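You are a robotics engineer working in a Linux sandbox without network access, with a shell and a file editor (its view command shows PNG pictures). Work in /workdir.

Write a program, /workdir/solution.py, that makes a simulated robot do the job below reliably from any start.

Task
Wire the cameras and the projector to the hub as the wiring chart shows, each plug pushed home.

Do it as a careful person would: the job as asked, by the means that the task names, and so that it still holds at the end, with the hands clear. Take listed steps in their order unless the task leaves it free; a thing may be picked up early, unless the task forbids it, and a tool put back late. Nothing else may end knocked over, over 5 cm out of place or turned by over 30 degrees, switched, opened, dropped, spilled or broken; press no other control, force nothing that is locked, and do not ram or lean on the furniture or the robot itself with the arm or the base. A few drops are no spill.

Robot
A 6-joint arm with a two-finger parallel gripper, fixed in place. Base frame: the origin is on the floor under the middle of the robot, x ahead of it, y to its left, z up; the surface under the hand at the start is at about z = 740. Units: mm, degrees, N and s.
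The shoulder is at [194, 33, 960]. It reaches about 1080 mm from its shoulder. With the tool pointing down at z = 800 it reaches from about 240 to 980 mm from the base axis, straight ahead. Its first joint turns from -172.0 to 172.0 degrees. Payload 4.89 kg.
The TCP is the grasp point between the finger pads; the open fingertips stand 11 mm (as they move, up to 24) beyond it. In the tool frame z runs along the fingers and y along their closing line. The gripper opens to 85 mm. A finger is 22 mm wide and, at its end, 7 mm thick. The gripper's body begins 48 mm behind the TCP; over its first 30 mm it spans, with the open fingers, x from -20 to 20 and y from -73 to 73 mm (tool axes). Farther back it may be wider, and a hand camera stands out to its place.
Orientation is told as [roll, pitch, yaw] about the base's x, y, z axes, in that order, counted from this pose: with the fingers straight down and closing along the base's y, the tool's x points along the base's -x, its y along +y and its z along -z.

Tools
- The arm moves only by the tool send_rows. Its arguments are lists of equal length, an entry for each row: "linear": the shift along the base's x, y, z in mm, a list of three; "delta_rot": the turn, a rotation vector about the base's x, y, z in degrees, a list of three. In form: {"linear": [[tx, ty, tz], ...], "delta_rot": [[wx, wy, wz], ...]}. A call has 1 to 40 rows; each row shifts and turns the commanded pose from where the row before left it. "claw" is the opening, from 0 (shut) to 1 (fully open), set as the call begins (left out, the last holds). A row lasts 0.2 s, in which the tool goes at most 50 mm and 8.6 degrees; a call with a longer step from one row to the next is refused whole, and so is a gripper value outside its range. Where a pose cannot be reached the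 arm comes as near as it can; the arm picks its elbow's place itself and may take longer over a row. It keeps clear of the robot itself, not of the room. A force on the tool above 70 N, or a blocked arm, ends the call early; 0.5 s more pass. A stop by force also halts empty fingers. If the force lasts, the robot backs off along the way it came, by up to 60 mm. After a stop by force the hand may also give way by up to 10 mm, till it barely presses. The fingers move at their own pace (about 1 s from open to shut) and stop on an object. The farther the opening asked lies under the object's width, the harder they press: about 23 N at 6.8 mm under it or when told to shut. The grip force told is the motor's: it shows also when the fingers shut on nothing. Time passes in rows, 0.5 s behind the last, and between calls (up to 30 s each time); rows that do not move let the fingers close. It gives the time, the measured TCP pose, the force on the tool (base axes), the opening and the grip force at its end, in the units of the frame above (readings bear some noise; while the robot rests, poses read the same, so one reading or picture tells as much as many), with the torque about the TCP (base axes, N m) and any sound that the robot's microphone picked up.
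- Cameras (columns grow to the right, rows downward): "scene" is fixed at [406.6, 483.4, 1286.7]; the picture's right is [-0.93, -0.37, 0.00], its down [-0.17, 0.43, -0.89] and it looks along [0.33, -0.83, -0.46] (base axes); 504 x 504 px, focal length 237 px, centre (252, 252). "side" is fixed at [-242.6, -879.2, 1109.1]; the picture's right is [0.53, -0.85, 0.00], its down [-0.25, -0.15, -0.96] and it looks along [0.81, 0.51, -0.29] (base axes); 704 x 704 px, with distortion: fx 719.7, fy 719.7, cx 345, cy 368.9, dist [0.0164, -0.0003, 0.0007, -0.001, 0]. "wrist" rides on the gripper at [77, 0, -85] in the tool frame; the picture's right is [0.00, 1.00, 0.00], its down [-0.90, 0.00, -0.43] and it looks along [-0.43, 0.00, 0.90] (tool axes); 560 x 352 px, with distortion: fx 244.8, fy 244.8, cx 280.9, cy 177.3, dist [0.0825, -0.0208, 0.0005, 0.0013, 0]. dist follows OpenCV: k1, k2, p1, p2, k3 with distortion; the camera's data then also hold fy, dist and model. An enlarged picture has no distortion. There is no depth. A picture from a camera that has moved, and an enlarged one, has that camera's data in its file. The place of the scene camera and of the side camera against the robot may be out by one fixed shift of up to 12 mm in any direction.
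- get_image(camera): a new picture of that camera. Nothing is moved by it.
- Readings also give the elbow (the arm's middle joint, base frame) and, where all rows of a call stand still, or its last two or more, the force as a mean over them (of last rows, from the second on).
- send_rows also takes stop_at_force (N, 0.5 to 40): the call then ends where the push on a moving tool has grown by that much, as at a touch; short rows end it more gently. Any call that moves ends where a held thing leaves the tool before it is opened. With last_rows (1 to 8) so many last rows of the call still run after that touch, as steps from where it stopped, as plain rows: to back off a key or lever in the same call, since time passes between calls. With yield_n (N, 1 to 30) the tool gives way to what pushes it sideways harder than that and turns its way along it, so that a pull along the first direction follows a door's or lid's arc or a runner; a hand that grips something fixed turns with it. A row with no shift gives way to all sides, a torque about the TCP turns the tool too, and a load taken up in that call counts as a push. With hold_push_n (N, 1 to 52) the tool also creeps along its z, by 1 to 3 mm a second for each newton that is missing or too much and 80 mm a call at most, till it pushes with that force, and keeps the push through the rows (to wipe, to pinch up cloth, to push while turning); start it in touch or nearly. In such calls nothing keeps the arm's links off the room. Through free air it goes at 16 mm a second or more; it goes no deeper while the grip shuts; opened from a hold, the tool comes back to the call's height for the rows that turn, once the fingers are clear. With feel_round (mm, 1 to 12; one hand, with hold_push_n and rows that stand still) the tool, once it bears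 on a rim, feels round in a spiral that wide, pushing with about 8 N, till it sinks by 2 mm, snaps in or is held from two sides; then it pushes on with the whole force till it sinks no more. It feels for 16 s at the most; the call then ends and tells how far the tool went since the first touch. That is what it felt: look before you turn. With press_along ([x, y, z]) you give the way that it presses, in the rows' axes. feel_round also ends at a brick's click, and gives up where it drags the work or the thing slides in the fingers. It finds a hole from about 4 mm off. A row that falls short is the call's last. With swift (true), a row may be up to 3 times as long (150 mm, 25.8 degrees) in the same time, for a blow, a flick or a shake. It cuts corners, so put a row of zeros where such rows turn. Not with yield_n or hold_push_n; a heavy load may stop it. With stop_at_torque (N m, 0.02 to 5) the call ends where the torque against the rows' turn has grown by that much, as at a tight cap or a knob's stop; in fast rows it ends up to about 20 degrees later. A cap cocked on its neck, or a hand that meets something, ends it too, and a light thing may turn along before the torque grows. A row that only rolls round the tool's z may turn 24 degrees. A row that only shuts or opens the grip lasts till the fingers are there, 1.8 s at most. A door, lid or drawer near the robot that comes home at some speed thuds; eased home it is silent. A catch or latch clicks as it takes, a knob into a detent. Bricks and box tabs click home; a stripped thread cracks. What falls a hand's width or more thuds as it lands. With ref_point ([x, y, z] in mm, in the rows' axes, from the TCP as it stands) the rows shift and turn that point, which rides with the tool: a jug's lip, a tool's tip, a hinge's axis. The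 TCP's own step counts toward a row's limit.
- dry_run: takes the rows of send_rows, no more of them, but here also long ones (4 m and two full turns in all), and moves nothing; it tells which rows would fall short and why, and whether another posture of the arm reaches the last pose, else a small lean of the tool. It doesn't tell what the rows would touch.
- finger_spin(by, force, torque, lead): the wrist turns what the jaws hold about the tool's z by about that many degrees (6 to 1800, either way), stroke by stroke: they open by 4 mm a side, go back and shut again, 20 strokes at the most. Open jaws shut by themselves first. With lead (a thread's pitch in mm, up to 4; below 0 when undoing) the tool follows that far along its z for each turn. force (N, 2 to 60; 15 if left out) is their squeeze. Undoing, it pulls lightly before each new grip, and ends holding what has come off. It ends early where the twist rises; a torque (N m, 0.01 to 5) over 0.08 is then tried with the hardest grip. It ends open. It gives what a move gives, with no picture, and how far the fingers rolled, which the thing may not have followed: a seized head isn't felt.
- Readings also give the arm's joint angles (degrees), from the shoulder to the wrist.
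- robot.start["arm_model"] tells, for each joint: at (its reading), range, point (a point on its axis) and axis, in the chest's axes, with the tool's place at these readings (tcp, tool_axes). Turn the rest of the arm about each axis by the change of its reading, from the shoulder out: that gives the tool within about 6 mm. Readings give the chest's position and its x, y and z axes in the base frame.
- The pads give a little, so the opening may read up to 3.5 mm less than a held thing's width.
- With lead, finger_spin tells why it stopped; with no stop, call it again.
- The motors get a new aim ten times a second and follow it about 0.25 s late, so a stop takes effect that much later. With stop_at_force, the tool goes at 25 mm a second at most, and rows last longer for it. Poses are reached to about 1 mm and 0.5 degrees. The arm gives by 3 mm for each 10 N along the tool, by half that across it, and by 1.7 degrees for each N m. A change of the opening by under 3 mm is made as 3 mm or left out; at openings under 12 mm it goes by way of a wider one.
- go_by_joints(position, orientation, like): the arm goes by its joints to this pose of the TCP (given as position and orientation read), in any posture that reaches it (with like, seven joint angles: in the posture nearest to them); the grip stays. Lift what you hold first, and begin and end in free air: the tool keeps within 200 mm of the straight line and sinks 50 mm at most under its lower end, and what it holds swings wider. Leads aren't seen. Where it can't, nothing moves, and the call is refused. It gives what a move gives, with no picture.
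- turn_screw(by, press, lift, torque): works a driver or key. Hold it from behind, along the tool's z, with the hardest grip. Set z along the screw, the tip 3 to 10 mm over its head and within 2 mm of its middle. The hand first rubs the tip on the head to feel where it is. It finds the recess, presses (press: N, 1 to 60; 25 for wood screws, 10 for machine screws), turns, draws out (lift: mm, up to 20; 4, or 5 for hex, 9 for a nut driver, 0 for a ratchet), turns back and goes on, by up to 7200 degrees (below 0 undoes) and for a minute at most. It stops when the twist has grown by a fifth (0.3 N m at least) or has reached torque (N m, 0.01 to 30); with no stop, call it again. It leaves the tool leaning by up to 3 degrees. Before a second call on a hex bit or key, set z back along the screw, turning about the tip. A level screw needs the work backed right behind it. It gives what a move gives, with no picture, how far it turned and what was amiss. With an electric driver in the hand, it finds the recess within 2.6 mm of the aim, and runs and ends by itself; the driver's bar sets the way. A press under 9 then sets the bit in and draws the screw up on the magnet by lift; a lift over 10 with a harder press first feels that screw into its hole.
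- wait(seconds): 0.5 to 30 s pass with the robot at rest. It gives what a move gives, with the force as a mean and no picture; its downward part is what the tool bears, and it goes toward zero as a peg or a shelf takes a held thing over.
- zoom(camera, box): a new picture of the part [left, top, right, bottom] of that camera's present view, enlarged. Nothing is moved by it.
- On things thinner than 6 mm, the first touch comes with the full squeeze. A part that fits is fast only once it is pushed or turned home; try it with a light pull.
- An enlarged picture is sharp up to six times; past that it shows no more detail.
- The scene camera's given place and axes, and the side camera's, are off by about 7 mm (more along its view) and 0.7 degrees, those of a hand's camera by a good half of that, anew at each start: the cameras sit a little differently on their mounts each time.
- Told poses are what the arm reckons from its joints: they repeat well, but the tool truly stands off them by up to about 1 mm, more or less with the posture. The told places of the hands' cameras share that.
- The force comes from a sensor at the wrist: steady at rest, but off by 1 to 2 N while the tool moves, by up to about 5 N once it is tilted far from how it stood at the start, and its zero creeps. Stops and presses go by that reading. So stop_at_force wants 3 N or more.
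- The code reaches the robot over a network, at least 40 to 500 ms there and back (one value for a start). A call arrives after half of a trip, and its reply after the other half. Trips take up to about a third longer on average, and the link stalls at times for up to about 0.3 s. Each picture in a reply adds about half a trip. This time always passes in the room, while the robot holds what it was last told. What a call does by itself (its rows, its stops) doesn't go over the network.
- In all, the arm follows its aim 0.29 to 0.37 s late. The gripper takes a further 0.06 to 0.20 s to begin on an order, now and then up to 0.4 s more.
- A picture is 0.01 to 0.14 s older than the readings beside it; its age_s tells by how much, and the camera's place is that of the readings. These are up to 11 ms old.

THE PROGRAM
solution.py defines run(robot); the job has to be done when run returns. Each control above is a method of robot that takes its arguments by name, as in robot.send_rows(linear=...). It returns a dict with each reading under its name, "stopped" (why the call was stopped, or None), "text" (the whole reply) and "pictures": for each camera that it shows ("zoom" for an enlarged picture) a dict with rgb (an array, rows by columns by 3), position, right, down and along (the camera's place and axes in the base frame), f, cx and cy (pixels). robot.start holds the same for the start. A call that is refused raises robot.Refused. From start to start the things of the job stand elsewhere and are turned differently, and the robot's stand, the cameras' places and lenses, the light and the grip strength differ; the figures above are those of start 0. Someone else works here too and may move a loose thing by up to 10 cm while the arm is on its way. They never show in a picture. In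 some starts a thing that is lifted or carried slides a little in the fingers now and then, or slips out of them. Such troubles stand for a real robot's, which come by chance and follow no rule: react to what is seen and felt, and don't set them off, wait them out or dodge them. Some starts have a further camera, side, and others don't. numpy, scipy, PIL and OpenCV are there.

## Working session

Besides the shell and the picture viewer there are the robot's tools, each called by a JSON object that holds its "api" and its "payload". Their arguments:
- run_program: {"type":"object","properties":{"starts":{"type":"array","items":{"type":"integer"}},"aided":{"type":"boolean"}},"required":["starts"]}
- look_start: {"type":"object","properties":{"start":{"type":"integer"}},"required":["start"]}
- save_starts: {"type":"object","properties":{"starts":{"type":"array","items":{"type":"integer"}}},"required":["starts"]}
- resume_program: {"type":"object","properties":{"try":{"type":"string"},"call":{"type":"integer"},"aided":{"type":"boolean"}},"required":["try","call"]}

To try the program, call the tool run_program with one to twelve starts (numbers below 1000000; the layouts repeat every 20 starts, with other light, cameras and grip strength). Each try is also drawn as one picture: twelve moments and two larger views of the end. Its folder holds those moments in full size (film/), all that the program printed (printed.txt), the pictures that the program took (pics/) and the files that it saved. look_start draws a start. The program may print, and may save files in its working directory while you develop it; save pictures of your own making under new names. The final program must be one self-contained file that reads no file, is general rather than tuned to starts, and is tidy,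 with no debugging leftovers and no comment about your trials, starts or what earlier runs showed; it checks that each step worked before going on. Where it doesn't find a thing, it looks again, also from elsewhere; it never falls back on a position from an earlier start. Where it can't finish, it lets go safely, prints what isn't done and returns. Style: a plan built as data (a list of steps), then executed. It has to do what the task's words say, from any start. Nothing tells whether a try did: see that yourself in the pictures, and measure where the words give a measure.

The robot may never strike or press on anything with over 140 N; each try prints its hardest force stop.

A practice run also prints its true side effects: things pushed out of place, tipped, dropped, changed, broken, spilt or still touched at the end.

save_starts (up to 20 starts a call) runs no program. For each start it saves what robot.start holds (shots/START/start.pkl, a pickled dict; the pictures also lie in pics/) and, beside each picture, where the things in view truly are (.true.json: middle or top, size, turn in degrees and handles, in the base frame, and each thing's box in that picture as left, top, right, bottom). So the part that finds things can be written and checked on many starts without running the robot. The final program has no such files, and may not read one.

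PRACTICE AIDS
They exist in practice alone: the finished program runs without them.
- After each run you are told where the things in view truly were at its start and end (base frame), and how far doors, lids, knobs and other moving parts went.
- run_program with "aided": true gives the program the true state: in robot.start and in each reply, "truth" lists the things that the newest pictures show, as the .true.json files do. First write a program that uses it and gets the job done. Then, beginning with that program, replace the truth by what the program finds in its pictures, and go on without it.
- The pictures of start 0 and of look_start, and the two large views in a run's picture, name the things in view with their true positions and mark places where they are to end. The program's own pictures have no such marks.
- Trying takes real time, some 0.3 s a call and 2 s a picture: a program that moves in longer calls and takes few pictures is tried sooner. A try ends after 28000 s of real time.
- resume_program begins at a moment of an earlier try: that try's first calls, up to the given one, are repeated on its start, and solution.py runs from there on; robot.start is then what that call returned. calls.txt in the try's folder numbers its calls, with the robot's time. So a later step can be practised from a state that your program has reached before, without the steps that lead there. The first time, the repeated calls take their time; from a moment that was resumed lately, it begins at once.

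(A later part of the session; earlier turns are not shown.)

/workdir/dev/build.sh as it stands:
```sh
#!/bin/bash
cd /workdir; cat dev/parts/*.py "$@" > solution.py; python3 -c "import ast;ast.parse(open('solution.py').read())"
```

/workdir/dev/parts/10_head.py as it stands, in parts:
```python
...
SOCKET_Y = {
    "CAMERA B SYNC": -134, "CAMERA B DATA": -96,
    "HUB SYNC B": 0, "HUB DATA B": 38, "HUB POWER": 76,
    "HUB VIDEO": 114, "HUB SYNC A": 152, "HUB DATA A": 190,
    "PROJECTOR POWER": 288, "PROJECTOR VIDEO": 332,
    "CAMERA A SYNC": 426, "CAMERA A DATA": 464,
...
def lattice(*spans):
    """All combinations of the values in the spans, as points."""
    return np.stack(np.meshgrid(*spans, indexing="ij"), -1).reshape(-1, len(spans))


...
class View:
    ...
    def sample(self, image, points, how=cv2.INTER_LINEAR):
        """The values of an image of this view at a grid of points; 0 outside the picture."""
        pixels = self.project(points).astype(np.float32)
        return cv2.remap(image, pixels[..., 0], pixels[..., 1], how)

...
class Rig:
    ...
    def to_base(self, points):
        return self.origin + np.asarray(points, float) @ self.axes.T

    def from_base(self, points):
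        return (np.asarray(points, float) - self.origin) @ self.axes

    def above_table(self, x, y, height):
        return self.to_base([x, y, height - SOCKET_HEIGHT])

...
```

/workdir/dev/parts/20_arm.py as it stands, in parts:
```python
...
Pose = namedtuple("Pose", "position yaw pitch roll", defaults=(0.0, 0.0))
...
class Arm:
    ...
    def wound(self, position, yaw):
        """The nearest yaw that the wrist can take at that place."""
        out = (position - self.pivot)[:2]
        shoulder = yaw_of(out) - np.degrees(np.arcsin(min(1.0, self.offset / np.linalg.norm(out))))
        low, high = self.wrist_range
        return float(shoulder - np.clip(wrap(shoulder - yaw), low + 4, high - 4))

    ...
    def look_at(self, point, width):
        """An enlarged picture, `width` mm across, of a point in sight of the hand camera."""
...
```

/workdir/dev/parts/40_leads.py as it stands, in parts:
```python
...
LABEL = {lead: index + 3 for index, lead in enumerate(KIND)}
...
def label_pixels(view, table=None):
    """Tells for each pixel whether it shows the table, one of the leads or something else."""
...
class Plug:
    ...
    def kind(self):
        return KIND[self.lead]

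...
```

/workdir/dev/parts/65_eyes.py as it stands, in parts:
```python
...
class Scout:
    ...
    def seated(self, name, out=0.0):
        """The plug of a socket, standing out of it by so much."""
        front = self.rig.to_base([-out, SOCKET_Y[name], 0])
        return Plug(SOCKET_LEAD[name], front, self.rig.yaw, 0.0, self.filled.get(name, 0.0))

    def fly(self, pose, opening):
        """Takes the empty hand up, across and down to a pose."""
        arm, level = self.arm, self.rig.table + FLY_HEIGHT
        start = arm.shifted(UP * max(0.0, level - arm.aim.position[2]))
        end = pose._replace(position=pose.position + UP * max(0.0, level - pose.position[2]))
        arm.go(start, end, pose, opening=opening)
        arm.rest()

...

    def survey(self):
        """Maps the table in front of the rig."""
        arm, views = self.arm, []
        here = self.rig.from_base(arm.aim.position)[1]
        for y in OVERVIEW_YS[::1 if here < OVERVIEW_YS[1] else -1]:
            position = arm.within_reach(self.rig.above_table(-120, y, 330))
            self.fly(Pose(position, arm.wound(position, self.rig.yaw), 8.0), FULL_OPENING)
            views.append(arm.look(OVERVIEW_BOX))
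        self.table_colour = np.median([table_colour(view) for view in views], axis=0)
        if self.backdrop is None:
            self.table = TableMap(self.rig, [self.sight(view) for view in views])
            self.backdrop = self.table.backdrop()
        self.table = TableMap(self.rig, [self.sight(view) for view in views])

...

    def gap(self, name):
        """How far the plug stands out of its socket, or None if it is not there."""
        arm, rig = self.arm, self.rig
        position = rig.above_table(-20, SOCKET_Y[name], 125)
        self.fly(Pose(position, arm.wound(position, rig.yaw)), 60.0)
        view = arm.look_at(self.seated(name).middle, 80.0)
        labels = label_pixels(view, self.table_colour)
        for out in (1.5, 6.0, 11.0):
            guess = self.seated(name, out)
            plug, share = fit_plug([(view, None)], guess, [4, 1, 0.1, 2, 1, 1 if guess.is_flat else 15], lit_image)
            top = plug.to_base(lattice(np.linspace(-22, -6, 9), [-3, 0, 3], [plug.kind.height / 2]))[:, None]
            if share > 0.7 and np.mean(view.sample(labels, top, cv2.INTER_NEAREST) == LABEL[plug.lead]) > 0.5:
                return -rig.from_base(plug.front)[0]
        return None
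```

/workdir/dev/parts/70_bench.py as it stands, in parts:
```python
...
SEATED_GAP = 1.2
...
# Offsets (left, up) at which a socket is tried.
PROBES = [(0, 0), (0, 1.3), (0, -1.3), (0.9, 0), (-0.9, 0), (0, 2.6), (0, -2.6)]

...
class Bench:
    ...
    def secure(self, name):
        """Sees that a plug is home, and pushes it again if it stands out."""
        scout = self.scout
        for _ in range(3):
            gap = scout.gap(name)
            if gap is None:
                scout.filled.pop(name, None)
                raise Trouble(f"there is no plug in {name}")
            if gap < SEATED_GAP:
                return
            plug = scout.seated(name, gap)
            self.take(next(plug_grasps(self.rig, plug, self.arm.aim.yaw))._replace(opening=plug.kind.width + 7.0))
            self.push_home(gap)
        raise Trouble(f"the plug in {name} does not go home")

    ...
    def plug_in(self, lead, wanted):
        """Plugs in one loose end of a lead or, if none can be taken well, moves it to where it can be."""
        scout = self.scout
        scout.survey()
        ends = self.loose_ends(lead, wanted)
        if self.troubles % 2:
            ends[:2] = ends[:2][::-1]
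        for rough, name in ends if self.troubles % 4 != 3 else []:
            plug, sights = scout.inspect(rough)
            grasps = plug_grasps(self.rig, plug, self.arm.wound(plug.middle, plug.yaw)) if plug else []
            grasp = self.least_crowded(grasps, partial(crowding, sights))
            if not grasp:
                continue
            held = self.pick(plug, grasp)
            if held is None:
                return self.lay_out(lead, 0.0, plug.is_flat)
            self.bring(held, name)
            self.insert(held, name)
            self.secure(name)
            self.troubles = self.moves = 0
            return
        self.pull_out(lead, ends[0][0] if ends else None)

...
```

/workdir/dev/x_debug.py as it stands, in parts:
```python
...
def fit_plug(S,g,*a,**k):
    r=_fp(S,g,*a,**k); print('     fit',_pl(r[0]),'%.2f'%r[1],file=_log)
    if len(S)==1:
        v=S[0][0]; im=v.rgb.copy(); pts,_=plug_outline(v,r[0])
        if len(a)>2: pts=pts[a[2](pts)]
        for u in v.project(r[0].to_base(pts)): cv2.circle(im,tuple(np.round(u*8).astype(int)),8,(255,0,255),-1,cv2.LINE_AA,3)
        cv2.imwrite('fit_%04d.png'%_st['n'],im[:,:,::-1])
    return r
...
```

View /workdir/pics/m.png

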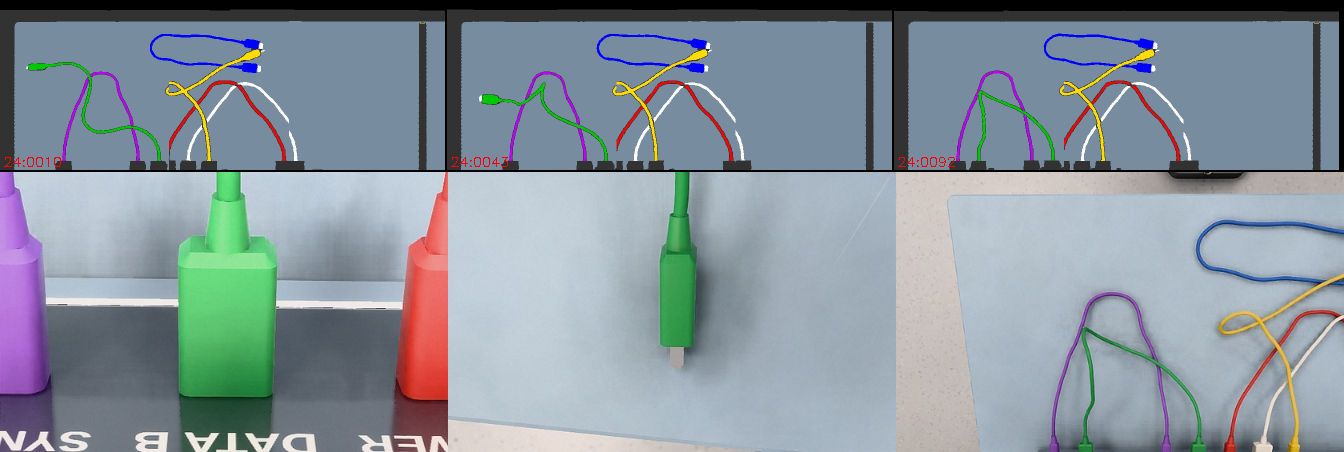

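```bash
cd /workdir; head -1 runs/013_start21/log.txt; awk '/\] pick/{p=$0} /\] in_hand/{h=$0; buf=""; f=0} /\] socket/{s=$0} /^     \. /{buf=buf "\n" substr($0,6,95); if ($0 ~ /stopped/ && $0 !~ /F \[-(1[5-9]|[2-5][0-9])/) f=1} /\] insert/{ if(f) print p "\n" h "\n" s buf; f=0}' runs/013_start21/log.txt runs/013_start29/log.txt | grep -v ' wait ' | head -70
```

```text
[44 53s] find_rig [326.6, -730.7, 785.1] -45.02 [-2.18, -4.73, -1.03, 0.34, -0.2, -0.15]
[67 87s] pick red([15.96, 0.0, -18.83] y0.0 p0.1 r-1.0)
[77 134s] in_hand red([15.58, -0.21, -18.61] y0.3 p-1.2 r-0.5)
[77 134s] socket PROJECTOR POWER [-0.04, 0.0]
. 78 send [-27.04, 289.3, 62.57] [0.1, 1.1, -0.5] F [0.3, -0.1, 0.4] w 12.2 
. 80 send [-26.83, 287.53, 64.37] [0.1, 1.1, -0.5] F [0.6, 0.0, 0.2] w 12.2 
. 82 send [-26.12, 288.38, 63.17] [0.1, 1.1, -0.5] F [0.3, 0.0, 0.6] w 12.2 
. 84 send [-24.36, 288.59, 64.67] [0.0, 1.9, -0.6] F [-1.9, 0.2, 3.1] w 12.2 stopped in row 5: 
. 86 send [-25.7, 288.66, 64.57] [-0.1, 0.4, -0.5] F [0.8, 0.1, 0.3] w 12.2 
. 88 send [-26.9, 287.88, 64.87] [-0.1, 0.4, -0.5] F [0.4, 0.1, 0.6] w 12.2 
. 90 send [-25.91, 288.31, 65.57] [-0.1, 0.4, -0.5] F [0.4, -0.2, 0.4] w 12.2 
. 92 send [-21.39, 288.17, 64.77] [0.0, 1.1, 0.0] F [-6.1, -0.1, 0.2] w 12.2 
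. 94 send [-14.53, 288.38, 64.67] [-0.1, 2.4, -0.1] F [-31.5, -0.9, 4.7] w 12.2 
. 96 send [-15.31, 288.59, 63.97] [-0.1, 0.9, -0.1] F [-3.3, -2.1, 3.1] w 12.2 
. 97 send [-15.38, 288.52, 63.97] [-0.2, 1.0, -0.1] F [0.7, -0.1, 0.6] w 18.6 
. 99 send [-13.61, 289.16, 113.27] [-0.2, 1.0, -0.1] F [0.8, -0.3, 0.4] w 18.6 
[332 568s] pick purple([16.14, 0.0, -19.37] y0.0 p-0.1 r-0.1)
[342 615s] in_hand purple([16.23, -0.32, -19.11] y0.1 p-1.4 r0.2)
[342 615s] socket CAMERA B SYNC [-0.05, -0.05]
. 343 send [-32.24, -132.35, 63.17] [-0.2, 1.5, 0.2] F [0.7, -0.6, 0.3] w 10.6 
. 345 send [-32.09, -133.91, 64.37] [-0.2, 1.5, 0.2] F [1.3, -0.6, 0.5] w 10.6 
. 347 send [-29.55, -134.05, 64.67] [0.0, 2.1, 0.2] F [0.1, -0.5, 0.8] w 10.6 stopped in row 5:
. 349 send [-31.88, -133.27, 65.57] [-0.1, 0.7, -0.3] F [1.2, -0.5, 0.5] w 10.6 
. 351 send [-32.66, -134.05, 65.47] [-0.1, 0.7, -0.3] F [1.3, -0.4, 0.4] w 10.6 
. 353 send [-32.31, -133.84, 65.87] [-0.1, 0.7, -0.3] F [1.3, -0.8, 0.1] w 10.6 
. 355 send [-26.22, -133.41, 66.07] [0.0, 0.9, -0.3] F [-3.7, -0.3, 1.7] w 10.6 
. 357 send [-14.77, -133.69, 65.37] [0.2, 2.2, -0.2] F [-29.3, 2.7, 3.5] w 10.6 
. 359 send [-15.19, -133.83, 64.67] [-0.2, 0.9, -0.3] F [-2.4, -2.4, 0.3] w 10.6 
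. 360 send [-14.42, -132.77, 64.77] [-0.2, 0.9, -0.3] F [1.0, -0.6, 0.3] w 17.5 
. 362 send [-13.64, -134.12, 114.57] [-0.2, 0.9, -0.3] F [1.1, -0.4, 0.0] w 17.5 
[389 676s] pick purple([16.4, -0.0, -19.6] y0.0 p0.0 r1.6)
[398 697s] in_hand purple([15.95, -0.12, -19.39] y0.1 p-1.2 r1.3)
[398 697s] socket HUB SYNC B [0.11, -0.15]
. 399 send [-31.78, 1.22, 63.77] [-0.3, 1.1, 0.1] F [0.9, -0.8, 0.6] w 10.6 
. 401 send [-32.69, -0.41, 64.27] [-0.3, 1.1, 0.1] F [1.2, -0.6, 0.5] w 10.6 
. 403 send [-31.49, 1.08, 64.37] [0.1, 1.4, 0.1] F [1.0, -0.6, 0.4] w 10.6 
. 405 send [-28.81, 0.23, 65.17] [0.0, 1.2, 0.1] F [-0.8, -0.4, 1.8] w 10.6 stopped in row 5: t
. 407 send [-31.92, 0.8, 64.77] [0.1, 1.3, 0.1] F [1.2, -0.6, 0.1] w 10.6 
. 409 send [-31.7, 0.58, 65.87] [0.1, 1.3, 0.1] F [1.0, -0.6, 0.3] w 10.6 
. 411 send [-26.05, 0.44, 66.37] [0.0, 1.5, 0.0] F [-3.5, -1.1, 1.1] w 10.6 
. 413 send [-14.03, 0.31, 65.27] [0.3, 2.8, 0.1] F [-29.3, 2.2, 3.7] w 10.6 
. 415 send [-14.8, 0.23, 64.77] [0.0, 1.5, 0.0] F [-2.1, -1.7, 2.5] w 10.6 
. 416 send [-14.1, 0.94, 64.57] [-0.4, 1.2, 0.0] F [0.8, -0.4, 0.7] w 17.9 
. 418 send [-13.18, 1.01, 114.07] [-0.4, 1.2, 0.0] F [0.8, -0.5, 0.3] w 17.9 
[595 1021s] pick blue([16.83, 0.0, -19.4] y0.0 p0.0 r0.0)
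[605 1071s] in_hand blue([16.9, -0.14, -18.81] y0.0 p-2.4 r0.1)
[605 1071s] socket HUB DATA A [0.07, -0.05]
. 606 send [-29.14, 190.02, 64.27] [0.1, 2.3, -0.3] F [0.6, -0.6, 0.5] w 16.7 
. 608 send [-27.02, 190.44, 64.27] [0.1, 2.3, -0.3] F [0.5, -0.5, 0.4] w 16.7 
. 610 send [-24.4, 190.23, 65.27] [0.1, 2.5, -0.3] F [0.1, -0.3, 2.2] w 16.7 stopped in row 5: 
. 612 send [-26.31, 190.02, 64.97] [-0.2, 2.2, 0.1] F [1.0, -1.0, -0.1] w 16.7 
. 614 send [-27.3, 189.59, 65.67] [-0.2, 2.2, 0.1] F [0.3, -0.4, 0.8] w 16.7 
. 616 send [-26.81, 190.8, 65.77] [-0.2, 2.2, 0.1] F [0.6, -0.6, 0.3] w 16.7 
. 618 send [-22.28, 190.66, 65.17] [-0.2, 2.6, 0.1] F [-9.0, -1.6, 2.6] w 16.7 
. 620 send [-15.0, 190.59, 65.27] [-0.1, 3.8, 0.0] F [-31.7, -1.6, 5.8] w 16.7 
. 622 send [-15.63, 190.66, 64.57] [-0.2, 2.3, 0.1] F [-1.6, -1.1, 2.5] w 16.7 
. 623 send [-15.63, 190.66, 64.57] [-0.2, 2.3, 0.1] F [0.4, -1.0, 0.8] w 23.9 
. 625 send [-13.09, 190.66, 114.67] [-0.2, 2.2, 0.1] F [0.8, -0.6, 0.4] w 23.9 
[67 89s] pick red([16.14, -0.0, -18.9] y0.0 p-0.0 r0.6)
[77 139s] in_hand red([16.5, 0.21, -18.61] y0.1 p-1.4 r0.1)
[77 139s] socket PROJECTOR POWER [-0.04, -0.31]
. 78 send [-26.94, 287.87, 62.69] [0.0, 1.2, 0.0] F [0.5, 0.2, -0.2] w 12.0 
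. 80 send [-27.44, 287.8, 63.79] [0.0, 1.2, 0.0] F [-0.2, 0.1, -0.1] w 12.0 
. 82 send [-26.17, 287.8, 64.29] [0.0, 1.1, 0.0] F [0.3, 0.3, -0.2] w 12.0 stopped in row 3: th
. 84 send [-26.24, 288.16, 64.39] [-0.1, 1.8, -0.4] F [-0.1, -0.5, -0.3] w 12.0 
. 86 send [-28.29, 287.8, 65.19] [-0.1, 1.8, -0.4] F [0.0, -0.4, -0.2] w 12.0 
. 88 send [-22.99, 288.02, 64.89] [0.0, 2.1, -0.3] F [-5.4, 0.7, 0.6] w 12.0 
. 90 send [-15.14, 287.95, 64.69] [-0.1, 3.5, -0.3] F [-35.8, -0.3, 5.4] w 12.0 
. 92 send [-15.77, 288.02, 64.19] [-0.1, 2.0, -0.4] F [-4.1, -1.1, 0.8] w 12.0 
. 93 send [-15.77, 288.02, 64.19] [-0.1, 2.0, -0.4] F [0.3, 0.3, -0.3] w 18.7 
. 95 send [-13.58, 287.95, 114.69] [-0.2, 2.0, -0.4] F [0.2, -0.1, 0.0] w 18.7 
```

```bash
cd /workdir; python3 - <<'E'
def sub(path, old, new):
    s=open(path).read()
    assert s.count(old)==1, (path, old[:60], s.count(old))
    open(path,'w').write(s.replace(old,new))
B,E_='dev/parts/70_bench.py','dev/parts/65_eyes.py'
sub(B,"PROBES = [(0, 0), (0, 1.3), (0, -1.3), (0.9, 0), (-0.9, 0), (0, 2.6), (0, -2.6)]","PROBES = [(0, 0.2), (0, 1.0), (0, -1.0), (0, 0), (0.9, 0), (-0.9, 0), (0, 2.2), (0, -2.2)]")
sub(B,'''            if gap < SEATED_GAP:
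                return
''','''            scout.filled.setdefault(name, 0.0)
            if gap < SEATED_GAP:
                return
''')
sub(B,'''        scout.survey()
        ends''','''        scout.survey((0, 50, -50)[self.troubles % 3])
        ends''')
sub(E_,'''    def survey(self):
        """Maps the table in front of the rig."""''','''    def survey(self, aside=0.0):
        """Maps the table in front of the rig; `aside` shifts the points of view along the rail."""''')
sub(E_,"self.rig.above_table(-120, y, 330))","self.rig.above_table(-120, y + aside, 330))")
s=open(E_).read()
s=s[:s.index('    def gap(')]+'''    def gap(self, name):
        """How far the plug stands out of its socket, or None if it is not there."""
        arm, rig = self.arm, self.rig
        for back, aside, height in ((20, 0, 125), (0, 20, 135), (35, -20, 135)):
            position = rig.above_table(-back, SOCKET_Y[name] + aside, height)
            self.fly(Pose(position, arm.wound(position, rig.yaw)), 60.0)
            view = arm.look_at(self.seated(name).middle, 80.0)
            labels = label_pixels(view, self.table_colour)
            for out in (1.5, 6.0, 11.0):
                guess = self.seated(name, out)
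                plug, share = fit_plug([(view, None)], guess, [4, 1, 0.1, 2, 1, 1 if guess.is_flat else 15], lit_image)
                top = plug.to_base(lattice(np.linspace(-22, -6, 9), [-3, 0, 3], [plug.kind.height / 2]))[:, None]
                if share > 0.7 and np.mean(view.sample(labels, top, cv2.INTER_NEAREST) == LABEL[plug.lead]) > 0.5:
                    return -rig.from_base(plug.front)[0]
        return None
'''
open(E_,'w').write(s)
E
dev/build.sh dev/x_debug.py
```

```text
(no output)
```

{"api": "run_program", "payload": {"starts": [46,47,48,50,51,52,53,54,55,56,57,58]}}

```text
start 46: the program ran to its end; ended at 1178 s after 681 calls; force stops 0; side effects: none; picture: runs/016_start46/film.png
truly, at the start (base frame, mm): blue lead middle [262.0, -474.0, 743.0]; blue plug middle [329.0, -382.0, 746.0], turned -51.0 degrees; blue plug middle [358.0, -417.0, 745.0], turned -51.0 degrees; yellow lead middle [214.0, -809.0, 743.0]; yellow plug middle [252.0, -696.0, 745.0], turned -30.0 degrees; yellow plug middle [292.0, -718.0, 745.0], turned -30.0 degrees; white lead middle [400.0, -324.0, 743.0]; white plug middle [465.0, -228.0, 746.0], turned -56.0 degrees; white plug middle [491.0, -266.0, 746.0], turned -56.0 degrees; red lead middle [377.0, -618.0, 743.0]; red plug middle [402.0, -507.0, 746.0], turned -17.0 degrees; red plug middle [446.0, -520.0, 746.0], turned -17.0 degrees; green lead middle [610.0, -335.0, 743.0]; green plug middle [692.0, -251.0, 745.0], turned -56.0 degrees; green plug middle [718.0, -289.0, 745.0], turned -56.0 degrees; purple lead middle [107.0, -615.0, 743.0]
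truly, at the end (base frame, mm): blue lead middle [520.0, -394.0, 768.0]; blue plug middle [681.0, -357.0, 786.0], turned -134.0 degrees; blue plug middle [487.0, -551.0, 785.0], turned -135.0 degrees; yellow lead middle [504.0, -431.0, 769.0]; yellow plug middle [462.0, -579.0, 785.0], turned -135.0 degrees; yellow plug middle [656.0, -386.0, 785.0], turned -136.0 degrees; white lead middle [438.0, -462.0, 762.0]; white plug middle [587.0, -450.0, 785.0], turned -134.0 degrees; white plug middle [434.0, -604.0, 785.0], turned -135.0 degrees; red lead middle [415.0, -483.0, 762.0]; red plug middle [556.0, -482.0, 785.0], turned -134.0 degrees; red plug middle [407.0, -632.0, 785.0], turned -135.0 degrees; green lead middle [258.0, -628.0, 763.0]; green plug middle [380.0, -658.0, 785.0], turned -135.0 degrees; green plug middle [285.0, -753.0, 785.0], turned -135.0 degrees; purple lead middle [230.0, -655.0, 762.0]
Done: all twelve plugs are home.

start 47: the program ran to its end; ended at 2389 s after 1283 calls; force stops 0; side effects: none; picture: runs/016_start47/film.png
truly, at the start (base frame, mm): blue lead middle [297.0, -555.0, 744.0]; blue plug middle [386.0, -482.0, 745.0], turned -63.0 degrees; blue plug middle [407.0, -523.0, 745.0], turned -63.0 degrees; yellow lead middle [196.0, -782.0, 744.0]; yellow plug middle [296.0, -720.0, 745.0], turned 126.0 degrees; yellow plug middle [305.0, -753.0, 746.0], turned 99.0 degrees; white lead middle [473.0, -424.0, 743.0]; white plug middle [538.0, -327.0, 746.0], turned -45.0 degrees; white plug middle [571.0, -360.0, 746.0], turned -45.0 degrees; red lead middle [252.0, -654.0, 743.0]; red plug middle [332.0, -563.0, 746.0], turned -52.0 degrees; red plug middle [353.0, -605.0, 746.0], turned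 -50.0 degrees; green lead middle [647.0, -503.0, 743.0]; green plug middle [678.0, -399.0, 745.0], turned -14.0 degrees; green plug middle [722.0, -410.0, 745.0], turned -14.0 degrees; purple lead middle [118.0, -697.0, 745.0]
truly, at the end (base frame, mm): blue lead middle [562.0, -496.0, 772.0]; blue plug middle [522.0, -657.0, 785.0], turned -135.0 degrees; blue plug middle [716.0, -463.0, 785.0], turned 45.0 degrees; yellow lead middle [533.0, -526.0, 771.0]; yellow plug middle [691.0, -492.0, 785.0], turned 156.0 degrees; yellow plug middle [497.0, -686.0, 785.0], turned 45.0 degrees; white lead middle [479.0, -564.0, 760.0]; white plug middle [623.0, -557.0, 784.0], turned -135.0 degrees; white plug middle [469.0, -711.0, 785.0], turned -135.0 degrees; red lead middle [446.0, -593.0, 761.0]; red plug middle [592.0, -588.0, 785.0], turned -135.0 degrees; red plug middle [442.0, -738.0, 785.0], turned -135.0 degrees; green lead middle [293.0, -736.0, 775.0]; green plug middle [414.0, -765.0, 785.0], turned -134.0 degrees; green plug middle [320.0, -859.0, 785.0], turned 45.0 degrees; purple lead middle [270.0, -759.0, 775.0]
purple lead: something is in the fingers' way
purple lead: the arm fell short
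green lead: the fingers shut to 0.0 mm instead of 4 mm
green lead: the fingers shut to 0.0 mm instead of 4 mm
green lead: the lead is caught, or the arm cannot get there
the green lead could not be plugged in
there is no plug in CAMERA B DATA
the arm fell short
Done: all twelve plugs are home.

start 48: the program ran to its end; ended at 1215 s after 677 calls; force stops 0; side effects: none; picture: runs/016_start48/film.png
truly, at the start (base frame, mm): blue lead middle [236.0, -383.0, 743.0]; blue plug middle [336.0, -322.0, 745.0], turned -70.0 degrees; blue plug middle [351.0, -366.0, 745.0], turned -70.0 degrees; yellow lead middle [243.0, -679.0, 743.0]; yellow plug middle [268.0, -562.0, 745.0], turned -23.0 degrees; yellow plug middle [310.0, -580.0, 745.0], turned -23.0 degrees; white lead middle [475.0, -157.0, 743.0]; white plug middle [539.0, -60.0, 746.0], turned -45.0 degrees; white plug middle [572.0, -92.0, 746.0], turned -44.0 degrees; red lead middle [383.0, -395.0, 743.0]; red plug middle [463.0, -308.0, 746.0], turned -54.0 degrees; red plug middle [490.0, -345.0, 746.0], turned -54.0 degrees; green lead middle [573.0, -297.0, 743.0]; green plug middle [641.0, -230.0, 745.0], turned -29.0 degrees; green plug middle [682.0, -252.0, 745.0], turned -29.0 degrees; purple lead middle [61.0, -568.0, 742.0]
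truly, at the end (base frame, mm): blue lead middle [558.0, -287.0, 766.0]; blue plug middle [716.0, -251.0, 785.0], turned -135.0 degrees; blue plug middle [523.0, -445.0, 785.0], turned -135.0 degrees; yellow lead middle [531.0, -314.0, 764.0]; yellow plug middle [691.0, -280.0, 785.0], turned -135.0 degrees; yellow plug middle [498.0, -473.0, 785.0], turned -136.0 degrees; white lead middle [477.0, -352.0, 761.0]; white plug middle [623.0, -344.0, 785.0], turned -135.0 degrees; white plug middle [469.0, -498.0, 785.0], turned -136.0 degrees; red lead middle [447.0, -380.0, 762.0]; red plug middle [592.0, -376.0, 785.0], turned -135.0 degrees; red plug middle [442.0, -526.0, 785.0], turned -135.0 degrees; green lead middle [317.0, -509.0, 762.0]; green plug middle [415.0, -552.0, 785.0], turned -135.0 degrees; green plug middle [320.0, -647.0, 785.0], turned -135.0 degrees; purple lead middle [265.0, -549.0, 762.0]
Done: all twelve plugs are home.

start 50: the program ran to its end; ended at 1201 s after 681 calls; force stops 0; side effects: none; picture: runs/016_start50/film.png
truly, at the start (base frame, mm): blue lead middle [149.0, -455.0, 743.0]; blue plug middle [253.0, -402.0, 745.0], turned -74.0 degrees; blue plug middle [266.0, -446.0, 745.0], turned -74.0 degrees; yellow lead middle [93.0, -689.0, 743.0]; yellow plug middle [198.0, -632.0, 745.0], turned -72.0 degrees; yellow plug middle [212.0, -676.0, 745.0], turned -72.0 degrees; white lead middle [377.0, -264.0, 743.0]; white plug middle [466.0, -189.0, 746.0], turned -61.0 degrees; white plug middle [489.0, -229.0, 746.0], turned -61.0 degrees; red lead middle [364.0, -544.0, 743.0]; red plug middle [380.0, -429.0, 746.0], turned -17.0 degrees; red plug middle [424.0, -443.0, 746.0], turned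 -17.0 degrees; green lead middle [469.0, -346.0, 743.0]; green plug middle [545.0, -257.0, 745.0], turned -52.0 degrees; green plug middle [573.0, -293.0, 745.0], turned -52.0 degrees; purple lead middle [22.0, -581.0, 743.0]
truly, at the end (base frame, mm): blue lead middle [452.0, -393.0, 765.0]; blue plug middle [610.0, -357.0, 785.0], turned -135.0 degrees; blue plug middle [417.0, -551.0, 785.0], turned -135.0 degrees; yellow lead middle [425.0, -420.0, 764.0]; yellow plug middle [585.0, -386.0, 785.0], turned -135.0 degrees; yellow plug middle [391.0, -579.0, 785.0], turned -135.0 degrees; white lead middle [371.0, -458.0, 761.0]; white plug middle [517.0, -450.0, 785.0], turned -135.0 degrees; white plug middle [363.0, -605.0, 785.0], turned -135.0 degrees; red lead middle [342.0, -485.0, 762.0]; red plug middle [486.0, -482.0, 785.0], turned -135.0 degrees; red plug middle [336.0, -632.0, 785.0], turned -135.0 degrees; green lead middle [187.0, -628.0, 762.0]; green plug middle [309.0, -658.0, 785.0], turned -135.0 degrees; green plug middle [214.0, -753.0, 785.0], turned -135.0 degrees; purple lead middle [159.0, -655.0, 761.0]
Done: all twelve plugs are home.

start 51: the program ran to its end; ended at 1488 s after 807 calls; force stops 0; side effects: none; picture: runs/016_start51/film.png
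truly, at the start (base frame, mm): blue lead middle [311.0, -510.0, 743.0]; blue plug middle [382.0, -417.0, 746.0], turned -49.0 degrees; blue plug middle [413.0, -451.0, 745.0], turned -49.0 degrees; yellow lead middle [234.0, -839.0, 743.0]; yellow plug middle [264.0, -723.0, 745.0], turned -25.0 degrees; yellow plug middle [305.0, -742.0, 745.0], turned -25.0 degrees; white lead middle [439.0, -377.0, 743.0]; white plug middle [483.0, -294.0, 746.0], turned -33.0 degrees; white plug middle [521.0, -320.0, 746.0], turned -33.0 degrees; red lead middle [327.0, -583.0, 743.0]; red plug middle [417.0, -507.0, 746.0], turned -61.0 degrees; red plug middle [439.0, -547.0, 746.0], turned -61.0 degrees; green lead middle [571.0, -408.0, 743.0]; green plug middle [596.0, -293.0, 745.0], turned -23.0 degrees; green plug middle [638.0, -311.0, 745.0], turned -23.0 degrees; purple lead middle [53.0, -700.0, 743.0]
truly, at the end (base frame, mm): blue lead middle [529.0, -474.0, 768.0]; blue plug middle [487.0, -622.0, 785.0], turned -135.0 degrees; blue plug middle [681.0, -428.0, 785.0], turned -135.0 degrees; yellow lead middle [505.0, -501.0, 765.0]; yellow plug middle [462.0, -650.0, 785.0], turned -135.0 degrees; yellow plug middle [656.0, -456.0, 785.0], turned -135.0 degrees; white lead middle [449.0, -534.0, 758.0]; white plug middle [588.0, -521.0, 785.0], turned -135.0 degrees; white plug middle [434.0, -675.0, 785.0], turned -135.0 degrees; red lead middle [412.0, -558.0, 760.0]; red plug middle [557.0, -552.0, 785.0], turned -135.0 degrees; red plug middle [407.0, -702.0, 785.0], turned -135.0 degrees; green lead middle [257.0, -699.0, 762.0]; green plug middle [380.0, -729.0, 785.0], turned -135.0 degrees; green plug middle [285.0, -824.0, 785.0], turned -135.0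 degrees; purple lead middle [230.0, -726.0, 762.0]
white lead: the plug does not enter PROJECTOR VIDEO
Done: all twelve plugs are home.

start 52: the program ran to its end; ended at 1389 s after 673 calls; force stops 0; side effects: none; picture: runs/016_start52/film.png
truly, at the start (base frame, mm): blue lead middle [390.0, -434.0, 743.0]; blue plug middle [483.0, -363.0, 745.0], turned -64.0 degrees; blue plug middle [503.0, -404.0, 745.0], turned -64.0 degrees; yellow lead middle [386.0, -725.0, 743.0]; yellow plug middle [405.0, -607.0, 745.0], turned -20.0 degrees; yellow plug middle [448.0, -623.0, 745.0], turned -20.0 degrees; white lead middle [621.0, -323.0, 743.0]; white plug middle [638.0, -207.0, 746.0], turned -20.0 degrees; white plug middle [682.0, -223.0, 746.0], turned -20.0 degrees; red lead middle [482.0, -633.0, 743.0]; red plug middle [492.0, -516.0, 746.0], turned -15.0 degrees; red plug middle [536.0, -528.0, 746.0], turned -15.0 degrees; green lead middle [798.0, -336.0, 743.0]; green plug middle [814.0, -227.0, 745.0], turned -8.0 degrees; green plug middle [859.0, -233.0, 745.0], turned -8.0 degrees; purple lead middle [268.0, -663.0, 743.0]
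truly, at the end (base frame, mm): blue lead middle [664.0, -393.0, 765.0]; blue plug middle [822.0, -357.0, 785.0], turned -135.0 degrees; blue plug middle [629.0, -551.0, 785.0], turned -135.0 degrees; yellow lead middle [637.0, -420.0, 765.0]; yellow plug middle [797.0, -386.0, 785.0], turned -135.0 degrees; yellow plug middle [604.0, -579.0, 785.0], turned -135.0 degrees; white lead middle [583.0, -458.0, 762.0]; white plug middle [729.0, -450.0, 785.0], turned -134.0 degrees; white plug middle [575.0, -605.0, 785.0], turned -135.0 degrees; red lead middle [553.0, -486.0, 762.0]; red plug middle [698.0, -482.0, 785.0], turned -135.0 degrees; red plug middle [548.0, -631.0, 785.0], turned -135.0 degrees; green lead middle [407.0, -622.0, 763.0]; green plug middle [521.0, -658.0, 785.0], turned -135.0 degrees; green plug middle [426.0, -753.0, 785.0], turned -135.0 degrees; purple lead middle [370.0, -657.0, 762.0]
Done: all twelve plugs are home.

start 53: the program ran to its end; ended at 1351 s after 676 calls; force stops 0; side effects: none; picture: runs/016_start53/film.png
truly, at the start (base frame, mm): blue lead middle [437.0, -335.0, 743.0]; blue plug middle [505.0, -240.0, 745.0], turned -47.0 degrees; blue plug middle [537.0, -273.0, 745.0], turned -47.0 degrees; yellow lead middle [364.0, -660.0, 743.0]; yellow plug middle [433.0, -563.0, 745.0], turned -46.0 degrees; yellow plug middle [465.0, -596.0, 745.0], turned -46.0 degrees; white lead middle [600.0, -154.0, 743.0]; white plug middle [682.0, -71.0, 746.0], turned -56.0 degrees; white plug middle [708.0, -109.0, 746.0], turned -56.0 degrees; red lead middle [545.0, -462.0, 743.0]; red plug middle [566.0, -347.0, 746.0], turned -22.0 degrees; red plug middle [609.0, -364.0, 746.0], turned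 -22.0 degrees; green lead middle [713.0, -224.0, 743.0]; green plug middle [806.0, -153.0, 745.0], turned -64.0 degrees; green plug middle [826.0, -194.0, 745.0], turned -64.0 degrees; purple lead middle [251.0, -615.0, 743.0]
truly, at the end (base frame, mm): blue lead middle [664.0, -323.0, 765.0]; blue plug middle [822.0, -286.0, 785.0], turned -135.0 degrees; blue plug middle [629.0, -480.0, 785.0], turned -136.0 degrees; yellow lead middle [645.0, -358.0, 768.0]; yellow plug middle [603.0, -509.0, 785.0], turned -135.0 degrees; yellow plug middle [797.0, -315.0, 785.0], turned -135.0 degrees; white lead middle [583.0, -387.0, 762.0]; white plug middle [729.0, -380.0, 785.0], turned -134.0 degrees; white plug middle [575.0, -534.0, 785.0], turned -135.0 degrees; red lead middle [553.0, -416.0, 762.0]; red plug middle [698.0, -411.0, 785.0], turned -135.0 degrees; red plug middle [548.0, -561.0, 785.0], turned -135.0 degrees; green lead middle [399.0, -557.0, 763.0]; green plug middle [521.0, -588.0, 785.0], turned -135.0 degrees; green plug middle [426.0, -682.0, 785.0], turned -135.0 degrees; purple lead middle [369.0, -586.0, 762.0]
Done: all twelve plugs are home.

start 54: the program ran to its end; ended at 1272 s after 667 calls; force stops 0; side effects: none; picture: runs/016_start54/film.png
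truly, at the start (base frame, mm): blue lead middle [244.0, -495.0, 743.0]; blue plug middle [309.0, -408.0, 745.0], turned -51.0 degrees; blue plug middle [338.0, -444.0, 745.0], turned -51.0 degrees; yellow lead middle [217.0, -712.0, 743.0]; yellow plug middle [269.0, -605.0, 745.0], turned -37.0 degrees; yellow plug middle [306.0, -632.0, 745.0], turned -37.0 degrees; white lead middle [501.0, -241.0, 743.0]; white plug middle [574.0, -150.0, 746.0], turned -51.0 degrees; white plug middle [604.0, -186.0, 746.0], turned -51.0 degrees; red lead middle [416.0, -579.0, 743.0]; red plug middle [441.0, -468.0, 746.0], turned -16.0 degrees; red plug middle [485.0, -481.0, 746.0], turned -16.0 degrees; green lead middle [523.0, -419.0, 743.0]; green plug middle [590.0, -349.0, 745.0], turned -27.0 degrees; green plug middle [631.0, -370.0, 745.0], turned -27.0 degrees; purple lead middle [137.0, -660.0, 743.0]
truly, at the end (base frame, mm): blue lead middle [522.0, -394.0, 767.0]; blue plug middle [681.0, -357.0, 785.0], turned -135.0 degrees; blue plug middle [487.0, -551.0, 785.0], turned -135.0 degrees; yellow lead middle [495.0, -420.0, 765.0]; yellow plug middle [656.0, -386.0, 785.0], turned -135.0 degrees; yellow plug middle [462.0, -579.0, 785.0], turned -135.0 degrees; white lead middle [441.0, -458.0, 762.0]; white plug middle [587.0, -450.0, 785.0], turned -134.0 degrees; white plug middle [433.0, -604.0, 785.0], turned -136.0 degrees; red lead middle [414.0, -484.0, 761.0]; red plug middle [557.0, -482.0, 785.0], turned -135.0 degrees; red plug middle [407.0, -631.0, 785.0], turned -136.0 degrees; green lead middle [278.0, -617.0, 762.0]; green plug middle [380.0, -658.0, 785.0], turned -135.0 degrees; green plug middle [285.0, -753.0, 785.0], turned -135.0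 degrees; purple lead middle [230.0, -655.0, 762.0]
Done: all twelve plugs are home.

start 55: the program ran to its end; ended at 1528 s after 855 calls; force stops 0; side effects: none; picture: runs/016_start55/film.png
truly, at the start (base frame, mm): blue lead middle [398.0, -386.0, 743.0]; blue plug middle [456.0, -285.0, 745.0], turned -41.0 degrees; blue plug middle [491.0, -315.0, 745.0], turned -41.0 degrees; yellow lead middle [337.0, -680.0, 743.0]; yellow plug middle [365.0, -564.0, 745.0], turned -24.0 degrees; yellow plug middle [407.0, -582.0, 745.0], turned -24.0 degrees; white lead middle [592.0, -191.0, 744.0]; white plug middle [658.0, -95.0, 746.0], turned -46.0 degrees; white plug middle [690.0, -128.0, 746.0], turned -46.0 degrees; red lead middle [452.0, -501.0, 743.0]; red plug middle [542.0, -426.0, 746.0], turned -61.0 degrees; red plug middle [564.0, -466.0, 746.0], turned -61.0 degrees; green lead middle [670.0, -178.0, 743.0]; green plug middle [770.0, -119.0, 745.0], turned -71.0 degrees; green plug middle [785.0, -162.0, 745.0], turned -71.0 degrees; purple lead middle [212.0, -600.0, 743.0]
truly, at the end (base frame, mm): blue lead middle [664.0, -323.0, 766.0]; blue plug middle [823.0, -286.0, 785.0], turned -135.0 degrees; blue plug middle [629.0, -480.0, 785.0], turned -135.0 degrees; yellow lead middle [637.0, -350.0, 765.0]; yellow plug middle [797.0, -315.0, 785.0], turned -135.0 degrees; yellow plug middle [604.0, -509.0, 785.0], turned -135.0 degrees; white lead middle [583.0, -387.0, 762.0]; white plug middle [729.0, -380.0, 784.0], turned -134.0 degrees; white plug middle [575.0, -534.0, 785.0], turned -135.0 degrees; red lead middle [553.0, -416.0, 762.0]; red plug middle [698.0, -411.0, 785.0], turned -134.0 degrees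; red plug middle [548.0, -561.0, 785.0], turned -135.0 degrees; green lead middle [399.0, -558.0, 765.0]; green plug middle [521.0, -588.0, 785.0], turned -135.0 degrees; green plug middle [426.0, -682.0, 786.0], turned -135.0 degrees; purple lead middle [371.0, -584.0, 762.0]
green lead: there is no plug in CAMERA B DATA
Done: all twelve plugs are home.

start 56: the program ran to its end; ended at 1339 s after 731 calls; force stops 0; side effects: none; picture: runs/016_start56/film.png
truly, at the start (base frame, mm): blue lead middle [354.0, -559.0, 743.0]; blue plug middle [395.0, -449.0, 745.0], turned -32.0 degrees; blue plug middle [434.0, -474.0, 745.0], turned -32.0 degrees; yellow lead middle [306.0, -835.0, 743.0]; yellow plug middle [317.0, -718.0, 746.0], turned -12.0 degrees; yellow plug middle [362.0, -728.0, 745.0], turned -12.0 degrees; white lead middle [662.0, -325.0, 743.0]; white plug middle [752.0, -250.0, 746.0], turned -62.0 degrees; white plug middle [774.0, -291.0, 746.0], turned -62.0 degrees; red lead middle [393.0, -667.0, 743.0]; red plug middle [469.0, -595.0, 746.0], turned -38.0 degrees; red plug middle [505.0, -623.0, 746.0], turned -38.0 degrees; green lead middle [603.0, -548.0, 743.0]; green plug middle [637.0, -444.0, 745.0], turned -16.0 degrees; green plug middle [681.0, -457.0, 745.0], turned -16.0 degrees; purple lead middle [127.0, -692.0, 743.0]
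truly, at the end (base frame, mm): blue lead middle [594.0, -463.0, 766.0]; blue plug middle [752.0, -428.0, 785.0], turned -135.0 degrees; blue plug middle [558.0, -622.0, 785.0], turned -135.0 degrees; yellow lead middle [566.0, -490.0, 766.0]; yellow plug middle [726.0, -457.0, 785.0], turned -135.0 degrees; yellow plug middle [533.0, -650.0, 785.0], turned -135.0 degrees; white lead middle [511.0, -530.0, 762.0]; white plug middle [658.0, -521.0, 785.0], turned -134.0 degrees; white plug middle [504.0, -675.0, 785.0], turned -135.0 degrees; red lead middle [489.0, -551.0, 762.0]; red plug middle [627.0, -553.0, 785.0], turned -135.0 degrees; red plug middle [477.0, -702.0, 785.0], turned -135.0 degrees; green lead middle [345.0, -690.0, 760.0]; green plug middle [450.0, -729.0, 785.0], turned -135.0 degrees; green plug middle [355.0, -824.0, 785.0], turned -135.0 degrees; purple lead middle [301.0, -726.0, 762.0]
Done: all twelve plugs are home.

start 57: the program ran to its end; ended at 1411 s after 786 calls; force stops 0; side effects: none; picture: runs/016_start57/film.png
truly, at the start (base frame, mm): blue lead middle [430.0, -436.0, 743.0]; blue plug middle [445.0, -320.0, 745.0], turned -18.0 degrees; blue plug middle [488.0, -334.0, 745.0], turned -18.0 degrees; yellow lead middle [363.0, -739.0, 746.0]; yellow plug middle [381.0, -627.0, 745.0], turned -10.0 degrees; yellow plug middle [426.0, -635.0, 746.0], turned -10.0 degrees; white lead middle [645.0, -191.0, 743.0]; white plug middle [691.0, -98.0, 746.0], turned -18.0 degrees; white plug middle [735.0, -112.0, 746.0], turned -18.0 degrees; red lead middle [475.0, -553.0, 743.0]; red plug middle [552.0, -467.0, 746.0], turned -48.0 degrees; red plug middle [582.0, -501.0, 746.0], turned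 -48.0 degrees; green lead middle [631.0, -272.0, 743.0]; green plug middle [721.0, -197.0, 745.0], turned -62.0 degrees; green plug middle [743.0, -237.0, 745.0], turned -62.0 degrees; purple lead middle [298.0, -610.0, 743.0]
truly, at the end (base frame, mm): blue lead middle [664.0, -323.0, 766.0]; blue plug middle [822.0, -286.0, 785.0], turned -135.0 degrees; blue plug middle [629.0, -480.0, 785.0], turned -135.0 degrees; yellow lead middle [650.0, -351.0, 772.0]; yellow plug middle [603.0, -509.0, 785.0], turned -135.0 degrees; yellow plug middle [797.0, -315.0, 785.0], turned -135.0 degrees; white lead middle [590.0, -383.0, 761.0]; white plug middle [729.0, -380.0, 785.0], turned -135.0 degrees; white plug middle [575.0, -534.0, 785.0], turned -135.0 degrees; red lead middle [554.0, -414.0, 762.0]; red plug middle [698.0, -411.0, 785.0], turned -135.0 degrees; red plug middle [548.0, -561.0, 785.0], turned -135.0 degrees; green lead middle [400.0, -557.0, 765.0]; green plug middle [521.0, -588.0, 785.0], turned -135.0 degrees; green plug middle [426.0, -683.0, 785.0], turned -135.0 degrees; purple lead middle [370.0, -586.0, 761.0]
green lead: there is no plug in CAMERA B DATA
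Done: all twelve plugs are home.

start 58: the program ran to its end; ended at 1320 s after 707 calls; force stops 0; side effects: none; picture: runs/016_start58/film.png
truly, at the start (base frame, mm): blue lead middle [484.0, -528.0, 744.0]; blue plug middle [511.0, -412.0, 745.0], turned -22.0 degrees; blue plug middle [553.0, -436.0, 748.0], turned -25.0 degrees; yellow lead middle [399.0, -808.0, 743.0]; yellow plug middle [442.0, -697.0, 746.0], turned -31.0 degrees; yellow plug middle [481.0, -720.0, 745.0], turned -31.0 degrees; white lead middle [595.0, -306.0, 743.0]; white plug middle [697.0, -250.0, 746.0], turned -73.0 degrees; white plug middle [711.0, -294.0, 746.0], turned -73.0 degrees; red lead middle [461.0, -657.0, 744.0]; red plug middle [485.0, -543.0, 746.0], turned -24.0 degrees; red plug middle [530.0, -560.0, 746.0], turned -24.0 degrees; green lead middle [571.0, -469.0, 743.0]; green plug middle [652.0, -385.0, 745.0], turned -55.0 degrees; green plug middle [678.0, -423.0, 745.0], turned -56.0 degrees; purple lead middle [264.0, -749.0, 743.0]
truly, at the end (base frame, mm): blue lead middle [663.0, -463.0, 767.0]; blue plug middle [822.0, -428.0, 786.0], turned -135.0 degrees; blue plug middle [629.0, -621.0, 786.0], turned -136.0 degrees; yellow lead middle [645.0, -500.0, 769.0]; yellow plug middle [603.0, -650.0, 785.0], turned -135.0 degrees; yellow plug middle [797.0, -457.0, 785.0], turned -135.0 degrees; white lead middle [582.0, -529.0, 762.0]; white plug middle [729.0, -521.0, 785.0], turned -134.0 degrees; white plug middle [575.0, -675.0, 785.0], turned -136.0 degrees; red lead middle [553.0, -556.0, 763.0]; red plug middle [698.0, -553.0, 785.0], turned -135.0 degrees; red plug middle [548.0, -702.0, 785.0], turned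 -135.0 degrees; green lead middle [396.0, -701.0, 764.0]; green plug middle [521.0, -729.0, 785.0], turned -135.0 degrees; green plug middle [426.0, -824.0, 785.0], turned -135.0 degrees; purple lead middle [371.0, -726.0, 762.0]
green lead: the arm fell short
green lead: the arm fell short
Done: all twelve plugs are home.
```

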